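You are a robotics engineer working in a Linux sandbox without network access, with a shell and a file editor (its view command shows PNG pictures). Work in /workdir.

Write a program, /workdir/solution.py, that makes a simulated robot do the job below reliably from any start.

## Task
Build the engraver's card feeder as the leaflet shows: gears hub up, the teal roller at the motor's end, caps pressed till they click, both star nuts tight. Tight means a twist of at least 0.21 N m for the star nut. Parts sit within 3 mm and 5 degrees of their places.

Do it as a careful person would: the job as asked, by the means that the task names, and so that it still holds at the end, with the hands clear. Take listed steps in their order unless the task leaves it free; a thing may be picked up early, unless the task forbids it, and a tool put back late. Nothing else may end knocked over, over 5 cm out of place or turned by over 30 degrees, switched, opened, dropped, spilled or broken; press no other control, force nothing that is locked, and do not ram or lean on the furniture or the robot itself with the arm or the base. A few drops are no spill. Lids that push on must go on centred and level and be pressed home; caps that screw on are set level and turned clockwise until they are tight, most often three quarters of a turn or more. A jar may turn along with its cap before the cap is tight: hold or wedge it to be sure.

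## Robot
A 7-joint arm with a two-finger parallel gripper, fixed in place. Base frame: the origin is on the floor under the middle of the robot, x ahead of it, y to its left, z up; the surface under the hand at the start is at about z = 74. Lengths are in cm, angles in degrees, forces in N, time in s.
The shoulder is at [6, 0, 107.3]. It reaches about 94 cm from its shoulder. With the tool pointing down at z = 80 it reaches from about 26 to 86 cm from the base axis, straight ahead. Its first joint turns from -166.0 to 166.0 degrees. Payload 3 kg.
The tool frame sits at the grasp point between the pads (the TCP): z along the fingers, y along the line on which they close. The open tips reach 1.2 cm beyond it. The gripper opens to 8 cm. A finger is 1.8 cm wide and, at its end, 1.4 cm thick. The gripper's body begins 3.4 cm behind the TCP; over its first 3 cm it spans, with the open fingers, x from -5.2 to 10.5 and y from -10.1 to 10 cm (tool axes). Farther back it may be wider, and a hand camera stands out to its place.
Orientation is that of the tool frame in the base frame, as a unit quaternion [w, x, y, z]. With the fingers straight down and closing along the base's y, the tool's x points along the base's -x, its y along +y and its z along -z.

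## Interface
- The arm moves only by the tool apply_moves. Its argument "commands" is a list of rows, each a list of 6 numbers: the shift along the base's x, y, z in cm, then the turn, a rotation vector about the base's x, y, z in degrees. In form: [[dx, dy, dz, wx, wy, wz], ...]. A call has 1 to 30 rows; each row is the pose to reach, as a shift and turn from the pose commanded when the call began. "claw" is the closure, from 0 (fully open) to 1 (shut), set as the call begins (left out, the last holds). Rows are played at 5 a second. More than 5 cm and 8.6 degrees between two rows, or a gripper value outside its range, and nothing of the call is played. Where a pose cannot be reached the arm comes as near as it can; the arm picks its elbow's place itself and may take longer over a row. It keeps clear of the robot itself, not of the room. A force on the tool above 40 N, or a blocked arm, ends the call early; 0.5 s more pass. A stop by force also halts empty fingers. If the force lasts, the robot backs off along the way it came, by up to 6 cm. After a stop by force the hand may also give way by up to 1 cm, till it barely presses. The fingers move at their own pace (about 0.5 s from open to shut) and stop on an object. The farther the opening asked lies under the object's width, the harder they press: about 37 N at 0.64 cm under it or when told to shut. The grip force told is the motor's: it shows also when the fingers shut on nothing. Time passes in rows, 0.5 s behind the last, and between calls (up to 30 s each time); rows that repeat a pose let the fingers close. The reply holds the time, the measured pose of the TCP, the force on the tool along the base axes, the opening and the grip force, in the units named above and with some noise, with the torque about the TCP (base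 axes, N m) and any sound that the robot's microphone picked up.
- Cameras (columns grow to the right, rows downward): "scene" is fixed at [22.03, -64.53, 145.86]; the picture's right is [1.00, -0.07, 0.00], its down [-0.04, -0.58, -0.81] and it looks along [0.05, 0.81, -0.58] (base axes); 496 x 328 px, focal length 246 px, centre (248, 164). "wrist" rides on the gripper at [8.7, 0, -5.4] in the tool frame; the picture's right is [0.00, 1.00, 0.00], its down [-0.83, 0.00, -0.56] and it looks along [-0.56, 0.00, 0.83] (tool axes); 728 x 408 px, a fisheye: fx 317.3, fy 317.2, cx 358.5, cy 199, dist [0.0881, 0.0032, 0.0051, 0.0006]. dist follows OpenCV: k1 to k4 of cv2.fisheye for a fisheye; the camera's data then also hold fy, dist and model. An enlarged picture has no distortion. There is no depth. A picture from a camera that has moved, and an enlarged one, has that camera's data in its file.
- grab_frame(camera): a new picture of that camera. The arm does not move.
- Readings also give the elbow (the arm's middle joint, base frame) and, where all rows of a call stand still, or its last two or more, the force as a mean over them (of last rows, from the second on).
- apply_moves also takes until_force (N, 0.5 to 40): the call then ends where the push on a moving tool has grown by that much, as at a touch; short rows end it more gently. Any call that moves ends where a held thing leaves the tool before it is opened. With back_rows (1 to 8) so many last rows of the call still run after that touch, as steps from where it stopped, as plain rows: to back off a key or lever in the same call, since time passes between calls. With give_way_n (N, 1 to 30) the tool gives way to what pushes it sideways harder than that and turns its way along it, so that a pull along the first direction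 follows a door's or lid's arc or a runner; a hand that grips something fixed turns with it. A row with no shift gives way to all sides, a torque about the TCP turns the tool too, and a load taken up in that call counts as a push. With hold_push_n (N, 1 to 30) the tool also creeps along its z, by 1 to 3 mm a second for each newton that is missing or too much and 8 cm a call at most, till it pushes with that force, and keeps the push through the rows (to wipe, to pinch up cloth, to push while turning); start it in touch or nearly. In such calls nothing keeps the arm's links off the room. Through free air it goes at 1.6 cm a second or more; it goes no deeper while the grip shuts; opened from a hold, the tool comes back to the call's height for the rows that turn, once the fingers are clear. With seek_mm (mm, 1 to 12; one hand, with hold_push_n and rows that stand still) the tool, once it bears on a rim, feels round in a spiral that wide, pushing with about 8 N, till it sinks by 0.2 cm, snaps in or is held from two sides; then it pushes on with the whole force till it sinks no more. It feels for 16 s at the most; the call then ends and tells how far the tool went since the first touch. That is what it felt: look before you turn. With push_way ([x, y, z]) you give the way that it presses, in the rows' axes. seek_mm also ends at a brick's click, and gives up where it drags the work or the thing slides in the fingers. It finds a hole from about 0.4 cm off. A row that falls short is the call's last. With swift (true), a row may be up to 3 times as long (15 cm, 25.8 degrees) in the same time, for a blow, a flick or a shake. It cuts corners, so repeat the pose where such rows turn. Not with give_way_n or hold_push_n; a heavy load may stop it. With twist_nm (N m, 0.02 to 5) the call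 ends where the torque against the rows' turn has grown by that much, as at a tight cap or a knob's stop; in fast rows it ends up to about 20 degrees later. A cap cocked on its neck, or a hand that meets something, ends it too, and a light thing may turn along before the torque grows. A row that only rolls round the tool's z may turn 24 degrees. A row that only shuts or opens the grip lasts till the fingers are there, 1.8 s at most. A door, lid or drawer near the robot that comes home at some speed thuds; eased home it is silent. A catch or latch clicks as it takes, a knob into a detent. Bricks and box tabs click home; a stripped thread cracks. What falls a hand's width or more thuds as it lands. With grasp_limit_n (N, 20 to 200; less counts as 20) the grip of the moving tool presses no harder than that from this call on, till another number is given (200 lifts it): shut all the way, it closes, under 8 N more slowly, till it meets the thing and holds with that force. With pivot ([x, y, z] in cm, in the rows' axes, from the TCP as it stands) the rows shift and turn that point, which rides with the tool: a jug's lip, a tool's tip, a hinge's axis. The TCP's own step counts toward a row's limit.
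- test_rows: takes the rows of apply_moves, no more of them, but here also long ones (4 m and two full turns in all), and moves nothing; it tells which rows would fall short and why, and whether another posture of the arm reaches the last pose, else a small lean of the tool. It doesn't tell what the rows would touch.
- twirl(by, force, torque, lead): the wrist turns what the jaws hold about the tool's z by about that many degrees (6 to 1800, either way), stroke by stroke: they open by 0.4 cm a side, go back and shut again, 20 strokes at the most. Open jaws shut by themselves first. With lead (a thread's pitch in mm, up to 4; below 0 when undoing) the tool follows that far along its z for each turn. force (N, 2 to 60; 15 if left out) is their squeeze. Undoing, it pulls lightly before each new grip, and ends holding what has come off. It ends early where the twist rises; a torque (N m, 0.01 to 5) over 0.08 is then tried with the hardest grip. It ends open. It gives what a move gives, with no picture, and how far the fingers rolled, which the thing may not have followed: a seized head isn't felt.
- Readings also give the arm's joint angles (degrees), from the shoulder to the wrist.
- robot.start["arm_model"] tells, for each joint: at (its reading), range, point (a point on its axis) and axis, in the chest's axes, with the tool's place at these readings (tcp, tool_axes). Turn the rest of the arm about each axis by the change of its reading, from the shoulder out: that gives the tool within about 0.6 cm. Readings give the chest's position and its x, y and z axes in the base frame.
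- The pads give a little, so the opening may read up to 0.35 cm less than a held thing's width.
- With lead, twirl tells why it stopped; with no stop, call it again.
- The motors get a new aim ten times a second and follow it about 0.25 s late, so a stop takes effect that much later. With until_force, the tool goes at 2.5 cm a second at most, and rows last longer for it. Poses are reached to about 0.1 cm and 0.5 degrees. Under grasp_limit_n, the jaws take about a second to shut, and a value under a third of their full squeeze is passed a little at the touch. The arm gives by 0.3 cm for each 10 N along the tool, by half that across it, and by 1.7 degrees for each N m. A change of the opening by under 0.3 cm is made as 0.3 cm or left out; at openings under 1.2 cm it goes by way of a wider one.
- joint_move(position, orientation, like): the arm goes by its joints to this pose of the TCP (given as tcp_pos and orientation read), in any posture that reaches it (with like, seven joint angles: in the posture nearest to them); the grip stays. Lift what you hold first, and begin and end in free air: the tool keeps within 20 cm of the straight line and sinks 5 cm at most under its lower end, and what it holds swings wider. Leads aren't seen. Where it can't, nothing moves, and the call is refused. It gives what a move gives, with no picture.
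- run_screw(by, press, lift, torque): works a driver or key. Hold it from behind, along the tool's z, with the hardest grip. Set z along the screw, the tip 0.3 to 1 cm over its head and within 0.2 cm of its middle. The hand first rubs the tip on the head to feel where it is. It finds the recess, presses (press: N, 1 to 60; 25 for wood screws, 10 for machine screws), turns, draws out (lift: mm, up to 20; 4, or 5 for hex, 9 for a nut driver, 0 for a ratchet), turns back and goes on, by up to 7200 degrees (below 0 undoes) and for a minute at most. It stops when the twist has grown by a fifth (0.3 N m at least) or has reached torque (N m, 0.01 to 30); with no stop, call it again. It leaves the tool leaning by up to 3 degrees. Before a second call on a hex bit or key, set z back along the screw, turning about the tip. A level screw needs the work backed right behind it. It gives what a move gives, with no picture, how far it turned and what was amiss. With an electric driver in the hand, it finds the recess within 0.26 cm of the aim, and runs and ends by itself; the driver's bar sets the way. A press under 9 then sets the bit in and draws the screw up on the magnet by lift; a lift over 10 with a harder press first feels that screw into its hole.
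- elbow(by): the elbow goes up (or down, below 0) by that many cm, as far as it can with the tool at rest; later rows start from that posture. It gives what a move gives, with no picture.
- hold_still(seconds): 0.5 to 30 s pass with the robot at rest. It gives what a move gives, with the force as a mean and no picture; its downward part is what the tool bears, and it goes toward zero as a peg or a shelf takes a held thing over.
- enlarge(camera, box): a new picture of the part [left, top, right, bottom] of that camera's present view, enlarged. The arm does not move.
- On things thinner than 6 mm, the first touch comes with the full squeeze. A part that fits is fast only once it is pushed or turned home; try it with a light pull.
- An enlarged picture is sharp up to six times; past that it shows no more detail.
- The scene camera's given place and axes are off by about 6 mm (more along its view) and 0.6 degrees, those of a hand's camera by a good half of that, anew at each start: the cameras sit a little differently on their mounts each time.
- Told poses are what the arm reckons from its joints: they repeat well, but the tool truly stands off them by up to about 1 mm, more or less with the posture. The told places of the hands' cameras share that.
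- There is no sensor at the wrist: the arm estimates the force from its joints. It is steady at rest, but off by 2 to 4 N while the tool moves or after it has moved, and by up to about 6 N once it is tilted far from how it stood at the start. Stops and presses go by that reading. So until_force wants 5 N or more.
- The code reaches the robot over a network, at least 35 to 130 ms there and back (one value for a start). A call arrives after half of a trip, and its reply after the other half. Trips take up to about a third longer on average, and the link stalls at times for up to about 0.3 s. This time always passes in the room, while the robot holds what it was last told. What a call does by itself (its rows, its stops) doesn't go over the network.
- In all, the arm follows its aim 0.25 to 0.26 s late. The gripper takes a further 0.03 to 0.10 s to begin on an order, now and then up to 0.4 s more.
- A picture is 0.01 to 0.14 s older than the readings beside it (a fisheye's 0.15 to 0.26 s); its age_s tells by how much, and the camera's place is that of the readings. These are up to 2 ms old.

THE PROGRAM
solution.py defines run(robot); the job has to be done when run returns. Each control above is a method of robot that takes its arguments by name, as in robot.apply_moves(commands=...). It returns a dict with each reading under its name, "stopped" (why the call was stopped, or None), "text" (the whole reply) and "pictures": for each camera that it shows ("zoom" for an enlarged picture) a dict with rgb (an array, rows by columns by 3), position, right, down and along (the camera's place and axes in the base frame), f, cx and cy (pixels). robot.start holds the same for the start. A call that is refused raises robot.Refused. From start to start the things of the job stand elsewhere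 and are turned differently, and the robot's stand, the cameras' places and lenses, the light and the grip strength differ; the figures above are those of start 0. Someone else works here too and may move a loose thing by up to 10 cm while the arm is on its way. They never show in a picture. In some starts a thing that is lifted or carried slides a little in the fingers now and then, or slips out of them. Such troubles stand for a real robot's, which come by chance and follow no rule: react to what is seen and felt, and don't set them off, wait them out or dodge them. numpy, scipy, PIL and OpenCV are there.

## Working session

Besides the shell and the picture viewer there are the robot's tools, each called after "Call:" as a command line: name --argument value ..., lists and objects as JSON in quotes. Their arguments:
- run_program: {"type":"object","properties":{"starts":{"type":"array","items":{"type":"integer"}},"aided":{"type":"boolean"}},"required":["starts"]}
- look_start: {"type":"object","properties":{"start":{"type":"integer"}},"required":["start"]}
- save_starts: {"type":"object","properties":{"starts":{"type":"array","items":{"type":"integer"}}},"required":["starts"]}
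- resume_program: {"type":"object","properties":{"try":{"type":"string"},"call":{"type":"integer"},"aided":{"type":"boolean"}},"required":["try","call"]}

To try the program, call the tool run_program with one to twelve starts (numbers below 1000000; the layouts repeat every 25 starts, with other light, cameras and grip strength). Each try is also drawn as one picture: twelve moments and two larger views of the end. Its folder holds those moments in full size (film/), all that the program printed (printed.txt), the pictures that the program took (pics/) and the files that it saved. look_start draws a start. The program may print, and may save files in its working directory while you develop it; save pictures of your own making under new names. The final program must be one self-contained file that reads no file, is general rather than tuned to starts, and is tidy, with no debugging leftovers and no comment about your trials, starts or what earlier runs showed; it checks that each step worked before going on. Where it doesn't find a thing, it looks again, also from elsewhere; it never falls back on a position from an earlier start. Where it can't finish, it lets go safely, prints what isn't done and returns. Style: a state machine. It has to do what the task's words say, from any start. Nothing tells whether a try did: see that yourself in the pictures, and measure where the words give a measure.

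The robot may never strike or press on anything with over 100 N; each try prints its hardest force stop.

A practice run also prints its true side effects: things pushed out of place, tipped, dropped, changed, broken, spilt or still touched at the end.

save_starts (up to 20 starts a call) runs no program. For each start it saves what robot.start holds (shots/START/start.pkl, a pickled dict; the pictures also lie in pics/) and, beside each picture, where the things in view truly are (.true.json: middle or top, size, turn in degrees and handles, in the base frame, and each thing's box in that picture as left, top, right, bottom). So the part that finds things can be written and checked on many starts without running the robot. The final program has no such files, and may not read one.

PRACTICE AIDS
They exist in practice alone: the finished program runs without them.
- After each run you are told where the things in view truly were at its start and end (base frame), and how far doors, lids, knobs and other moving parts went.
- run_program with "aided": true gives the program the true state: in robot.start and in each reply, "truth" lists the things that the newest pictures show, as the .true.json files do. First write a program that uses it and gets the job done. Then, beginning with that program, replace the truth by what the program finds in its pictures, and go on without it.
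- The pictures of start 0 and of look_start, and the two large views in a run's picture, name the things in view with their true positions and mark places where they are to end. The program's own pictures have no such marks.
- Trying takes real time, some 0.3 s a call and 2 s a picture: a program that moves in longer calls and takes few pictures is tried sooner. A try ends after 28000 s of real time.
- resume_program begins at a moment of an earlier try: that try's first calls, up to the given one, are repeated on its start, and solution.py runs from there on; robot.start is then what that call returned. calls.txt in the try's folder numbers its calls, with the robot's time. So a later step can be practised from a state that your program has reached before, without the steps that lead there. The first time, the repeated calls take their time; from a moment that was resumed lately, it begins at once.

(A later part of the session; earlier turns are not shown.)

View /workdir/tmp/a.png

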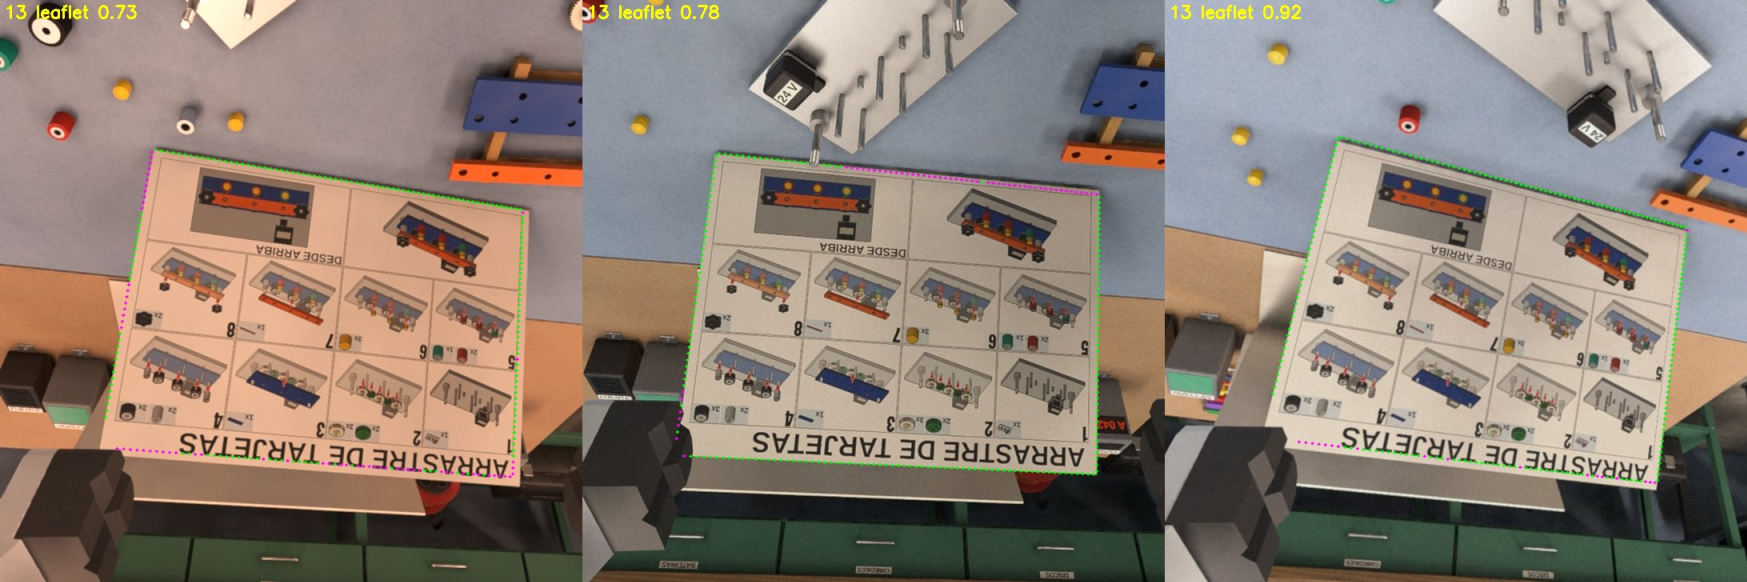

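```bash
cd /workdir && cat build.sh && wc -l src/* && cat tmp/dev.py
```

```text
#!/bin/bash
# ./build.sh            -> clean solution.py ;  ./build.sh dev ["python line" ...] -> with dev patch
cd /workdir
python3 - "$@" <<'P'
import sys
parts=[open(f'src/{n}.py').read().strip('\n') for n in ('a_geom','b_vision','c_arm','d_main')]
s='\n\n\n'.join(parts)+'\n'
if len(sys.argv)>1:
    s+=open('tmp/dev.py').read()
    for a in sys.argv[2:]:
        if '@' in a and '=' not in a:
            import pickle
            run,call=a.split('@'); f=open(f'runs/{run}/snaps.pkl','rb'); ds=[]
            try:
                while True: ds.append(pickle.load(f))
            except EOFError: pass
            d=[d for d in ds if d['call']==int(call)][0]; print('resume at',d['state'],d['call'],'done',d['done'])
            s+=f"_RESUME='{pickle.dumps(d).hex()}'\n"
        elif a.endswith('.py'): s+=open(a).read()
        else: s+=a+'\n'
compile(s,'solution.py','exec'); open('solution.py','w').write(s)
P
  303 src/a_geom.py
  423 src/b_vision.py
  381 src/c_arm.py
  414 src/d_main.py
 1521 total


# ================= dev
import pickle as _pk, time as _time
_print=print
def print(*a,**k):
    with open('log.txt','a') as f: _print(*a,file=f,**k)
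_N=[0]; _G=[0]; _LAST=[None]; _B=[None]; _VERB=True
def _f(p): return f"[{p[0,3]:.2f} {p[1,3]:.2f} {p[2,3]:.2f}] yaw {yaw_of(p):.1f} lean {lean_of(p):.1f}"
_look=Arm.look
def look(self,points,screens=()):
    v=_look(self,points,screens); _N[0]+=1; v.n=_N[0]; return v
Arm.look=look
def _overlay(view,things,name):
    im=view.rgb[:,:,::-1].copy()
    for t in things:
        pts,tan=view.edges(t.shape,t.pose)
        if len(pts)==0: continue
        px,nm=view.normals(t.pose,pts,tan); off,w=view.find_edges(px,nm,3)
        for p,o,ww in zip(px,off,w): cv2.circle(im,(int(p[0]*16),int(p[1]*16)),20,(0,255,0) if ww>.5 and abs(o)<1.2 else (255,0,255),-1,cv2.LINE_AA,4)
    cv2.putText(im,f"{view.n} {name} "+" ".join(f"{t.score:.2f}" for t in things),(5,22),0,.7,(0,255,255),2)
    cv2.imwrite(f"ov_{view.n:03d}_{name}.jpg",im,[1,85])
_depth=[0]
def _wrap(fn,name):
    def w(*a,**k):
        _depth[0]+=1
        try: r=fn(*a,**k)
        finally: _depth[0]-=1
        if _depth[0]==0:
            view=a[0][0] if isinstance(a[0],list) else a[0]
            ts=r if isinstance(r,list) else [r] if r else []
            if (not isinstance(a[0],list) or len(a[0])==1) and (ts or name!='plate'): _overlay(view,ts,name)
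            if name=='small' and len(ts)>4 and not any(t.tipped() for t in ts): pass
            elif name=='small': print(f"   v{view.n} small",", ".join(f"{t.shape.name[:7]} {t.score:.2f}"+(f" TIPPED {lean_of(t.pose):.0f}" if t.tipped() else "") for t in ts))
            else:
                for t in ts:
                    b=_B[0]; rel=''
                    if name=='held': rel=' local '+str(np.round(place_of(inverse(b.arm.tool)@t.pose),3))+' exp '+str(np.round(place_of(inverse(b.arm.tool)@a[2]),3))
                    elif name in('fit','pin'): rel=' moved '+str(np.round(place_of(inverse(a[2])@t.pose),3))+str(np.round(turn_of(inverse(a[2])@t.pose),2))
                    print(f"   v{view.n} {name} {t.shape.name} {t.score:.2f} {_f(t.pose)}{rel}")
        return r
    return w
View.fit=_wrap(View.fit,'fit'); fit_flat=_wrap(fit_flat,'flat'); fit_held=_wrap(fit_held,'held'); find_small_parts=_wrap(find_small_parts,'small'); find_plate=_wrap(find_plate,'plate'); fit_on_pin=_wrap(fit_on_pin,'pin'); fit_leaflet=_wrap(fit_leaflet,'leaflet')
class _Spy:
    def __init__(s,r): s.r=r; s.start=r.start; s.Refused=r.Refused; s.n=0
    def __getattr__(s,name):
        def call(**k):
            r=getattr(s.r,name)(**k); s.n+=1; _G[0]=max(_G[0],r.get('grip_force',0))
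            if name not in('enlarge','hold_still','grab_frame','test_rows'):
                known=('t','tcp_pos','orientation','contact_force','wrist_torque','width','grip_force','joint angles','elbow','chest position','chest axes','pictures','text','truth','stopped','arm_model')
                ex={a:b for a,b in r.items() if a not in known and 'joints allow' not in a and not a.startswith('stopped') and a not in('mean force','stops so far')}
                o={a:(round(b,2) if isinstance(b,float) else b) for a,b in k.items() if a!='commands'}
                if _VERB or ex or r['stopped']:
                    q=r['joint angles']
                    print(f"  c{s.n} t{r['t']:.0f} {name[:5]} {len(k.get('commands',[]))} {o} -> {r['tcp_pos']} F{r['contact_force']} w{r['width']} g{r['grip_force']} q3 {q[2]:.0f} q7 {q[6]:.0f}",(r['stopped'] or '')[:70],ex or '')
            return r
        return call
def _snap(b,state,n):
    sh=lambda t:None if t is None else (t.shape.name,t.pose,t.score)
    d=dict(state=state.name,call=n,mount=b.arm.mount,err=b.arm.mount_error,lens={k:v for k,v in b.arm.lens.items() if k!='rgb'},chassis=sh(b.bench.chassis),leaflet=sh(b.bench.leaflet),rest=sh(b.bench.rest),loose=[sh(t) for t in b.bench.loose],done=len(b.bench.fitted),n=_N[0],
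           bare=b.bench.bare,part=sh(b.part),hold=b.hold and b.hold.local,target=b.target,last=b.last_place,aim=b.arm.aim,sounds=list(b.arm.sounds),ybt=b.yaw_before_twist)
    with open('snaps.pkl','ab') as f: _pk.dump(d,f)
_HOOK=lambda b:None; _EACH=lambda b,state:state; _RESUME=None; _STOP=99
def run(robot):
    spy=_Spy(robot); state=State.SURVEY; t0=_time.time()
    if _RESUME:
        d=_pk.loads(bytes.fromhex(_RESUME)); S={s.name:s for s in (*SMALL_PARTS,*PLATES,CHASSIS,REST,LEAFLET)}
        un=lambda t:None if t is None else Thing(S[t[0]],t[1],t[2])
        spy.start=dict(robot.start,pictures={'wrist':dict(d['lens'],rgb=np.zeros((408,728,3)))}); spy.n=d['call']; _N[0]=d['n']
    b=Builder(spy); _B[0]=b
    if _RESUME:
        b.arm.mount=d['mount']; b.arm.mount_error=d['err']; b.bench.chassis=un(d['chassis']); b.bench.leaflet=un(d['leaflet']); b.bench.rest=un(d['rest']); b.bench.loose=[un(t) for t in d['loose']]
        b.bench.fitted=b.todo[:d['done']]; b.todo=b.todo[d['done']:]; state=State[d['state']]
        b.bench.bare=d['bare']; b.part=un(d['part']); b.target=d['target']; b.last_place=d['last']; b.arm.aim=d['aim']; b.arm.sounds=d['sounds']; b.yaw_before_twist=d['ybt']
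        b.hold=None if d['hold'] is None else Hold(b.job.shape,d['hold'])
        b.part=next((t for t in b.bench.loose if b.part and np.allclose(t.pose,b.part.pose)),b.part)
        state=_HOOK(b) or state
    trail=[]
    while state is not State.FINISH:
        state=_EACH(b,state)
        if state is State.FINISH: break
        _snap(b,state,spy.n)
        if state is State.CHOOSE and len(b.bench.fitted)>=_STOP: break
        print(f"{state.name} {b.job if b.todo and state is State.CHOOSE else ''} c{spy.n}")
        prev=state; done=len(b.bench.fitted); trail.append(state.name[:3] if state.name not in('SEARCH','SET_DOWN') else f"{state.name}@{spy.n}")
        try: state=b.step(state)
        except Exception:
            import traceback; print(traceback.format_exc()); print('## CRASH',' '.join(trail)); return
        if len(b.bench.fitted)>done:
            t=' '.join(trail); trail=[]
            for nominal in ('SUR CAL ','CHO LOC GRA CAR ALI THR REL CHE PRE CHE','CHO LOC GRA CAR ALI THR REL CHE','CHO LOC GRA CAR ALI THR SCR CHE TIG CHE TIG CHE'):
                if t.startswith(nominal) and (nominal[0]=='S' or t==nominal and ('PRE' not in t or b.bench.fitted[-1].shape is CAP)): t=t[len(nominal):]
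            if t: print('##',done+1,b.bench.fitted[-1].shape.name,f'c{spy.n}:',t)
        if prev is State.CALIBRATE and state is State.CHOOSE:
            print('mount',np.round(place_of(b.arm.mount_error),3),np.round(turn_of(b.arm.mount_error),3),'chassis',_f(b.bench.chassis.pose),'leaflet',b.bench.leaflet and (_f(b.bench.leaflet.pose),b.bench.leaflet.score),'bare',len(b.bench.bare))
            print('loose',len(b.bench.loose),[(t.shape.name,np.round(place_of(t.pose),1).tolist()) for t in b.bench.loose])
            have,want=Counter(t.shape.name for t in b.bench.loose),Counter(j.shape.name for j in b.todo)
            if have!=want or b.bench.leaflet.score<.9 or _STOP==0: print('## survey missing',dict(want-have),'extra',dict(have-want),'leaflet',round(b.bench.leaflet.score,2),'low',[(t.shape.name,round(t.score,2)) for t in b.bench.loose if t.score<.85])
    if _STOP==99: b.finish()
    print('## END done',len(b.bench.fitted),'calls',spy.n,'real',round(_time.time()-t0),'grip',_G[0],' '.join(trail))
```

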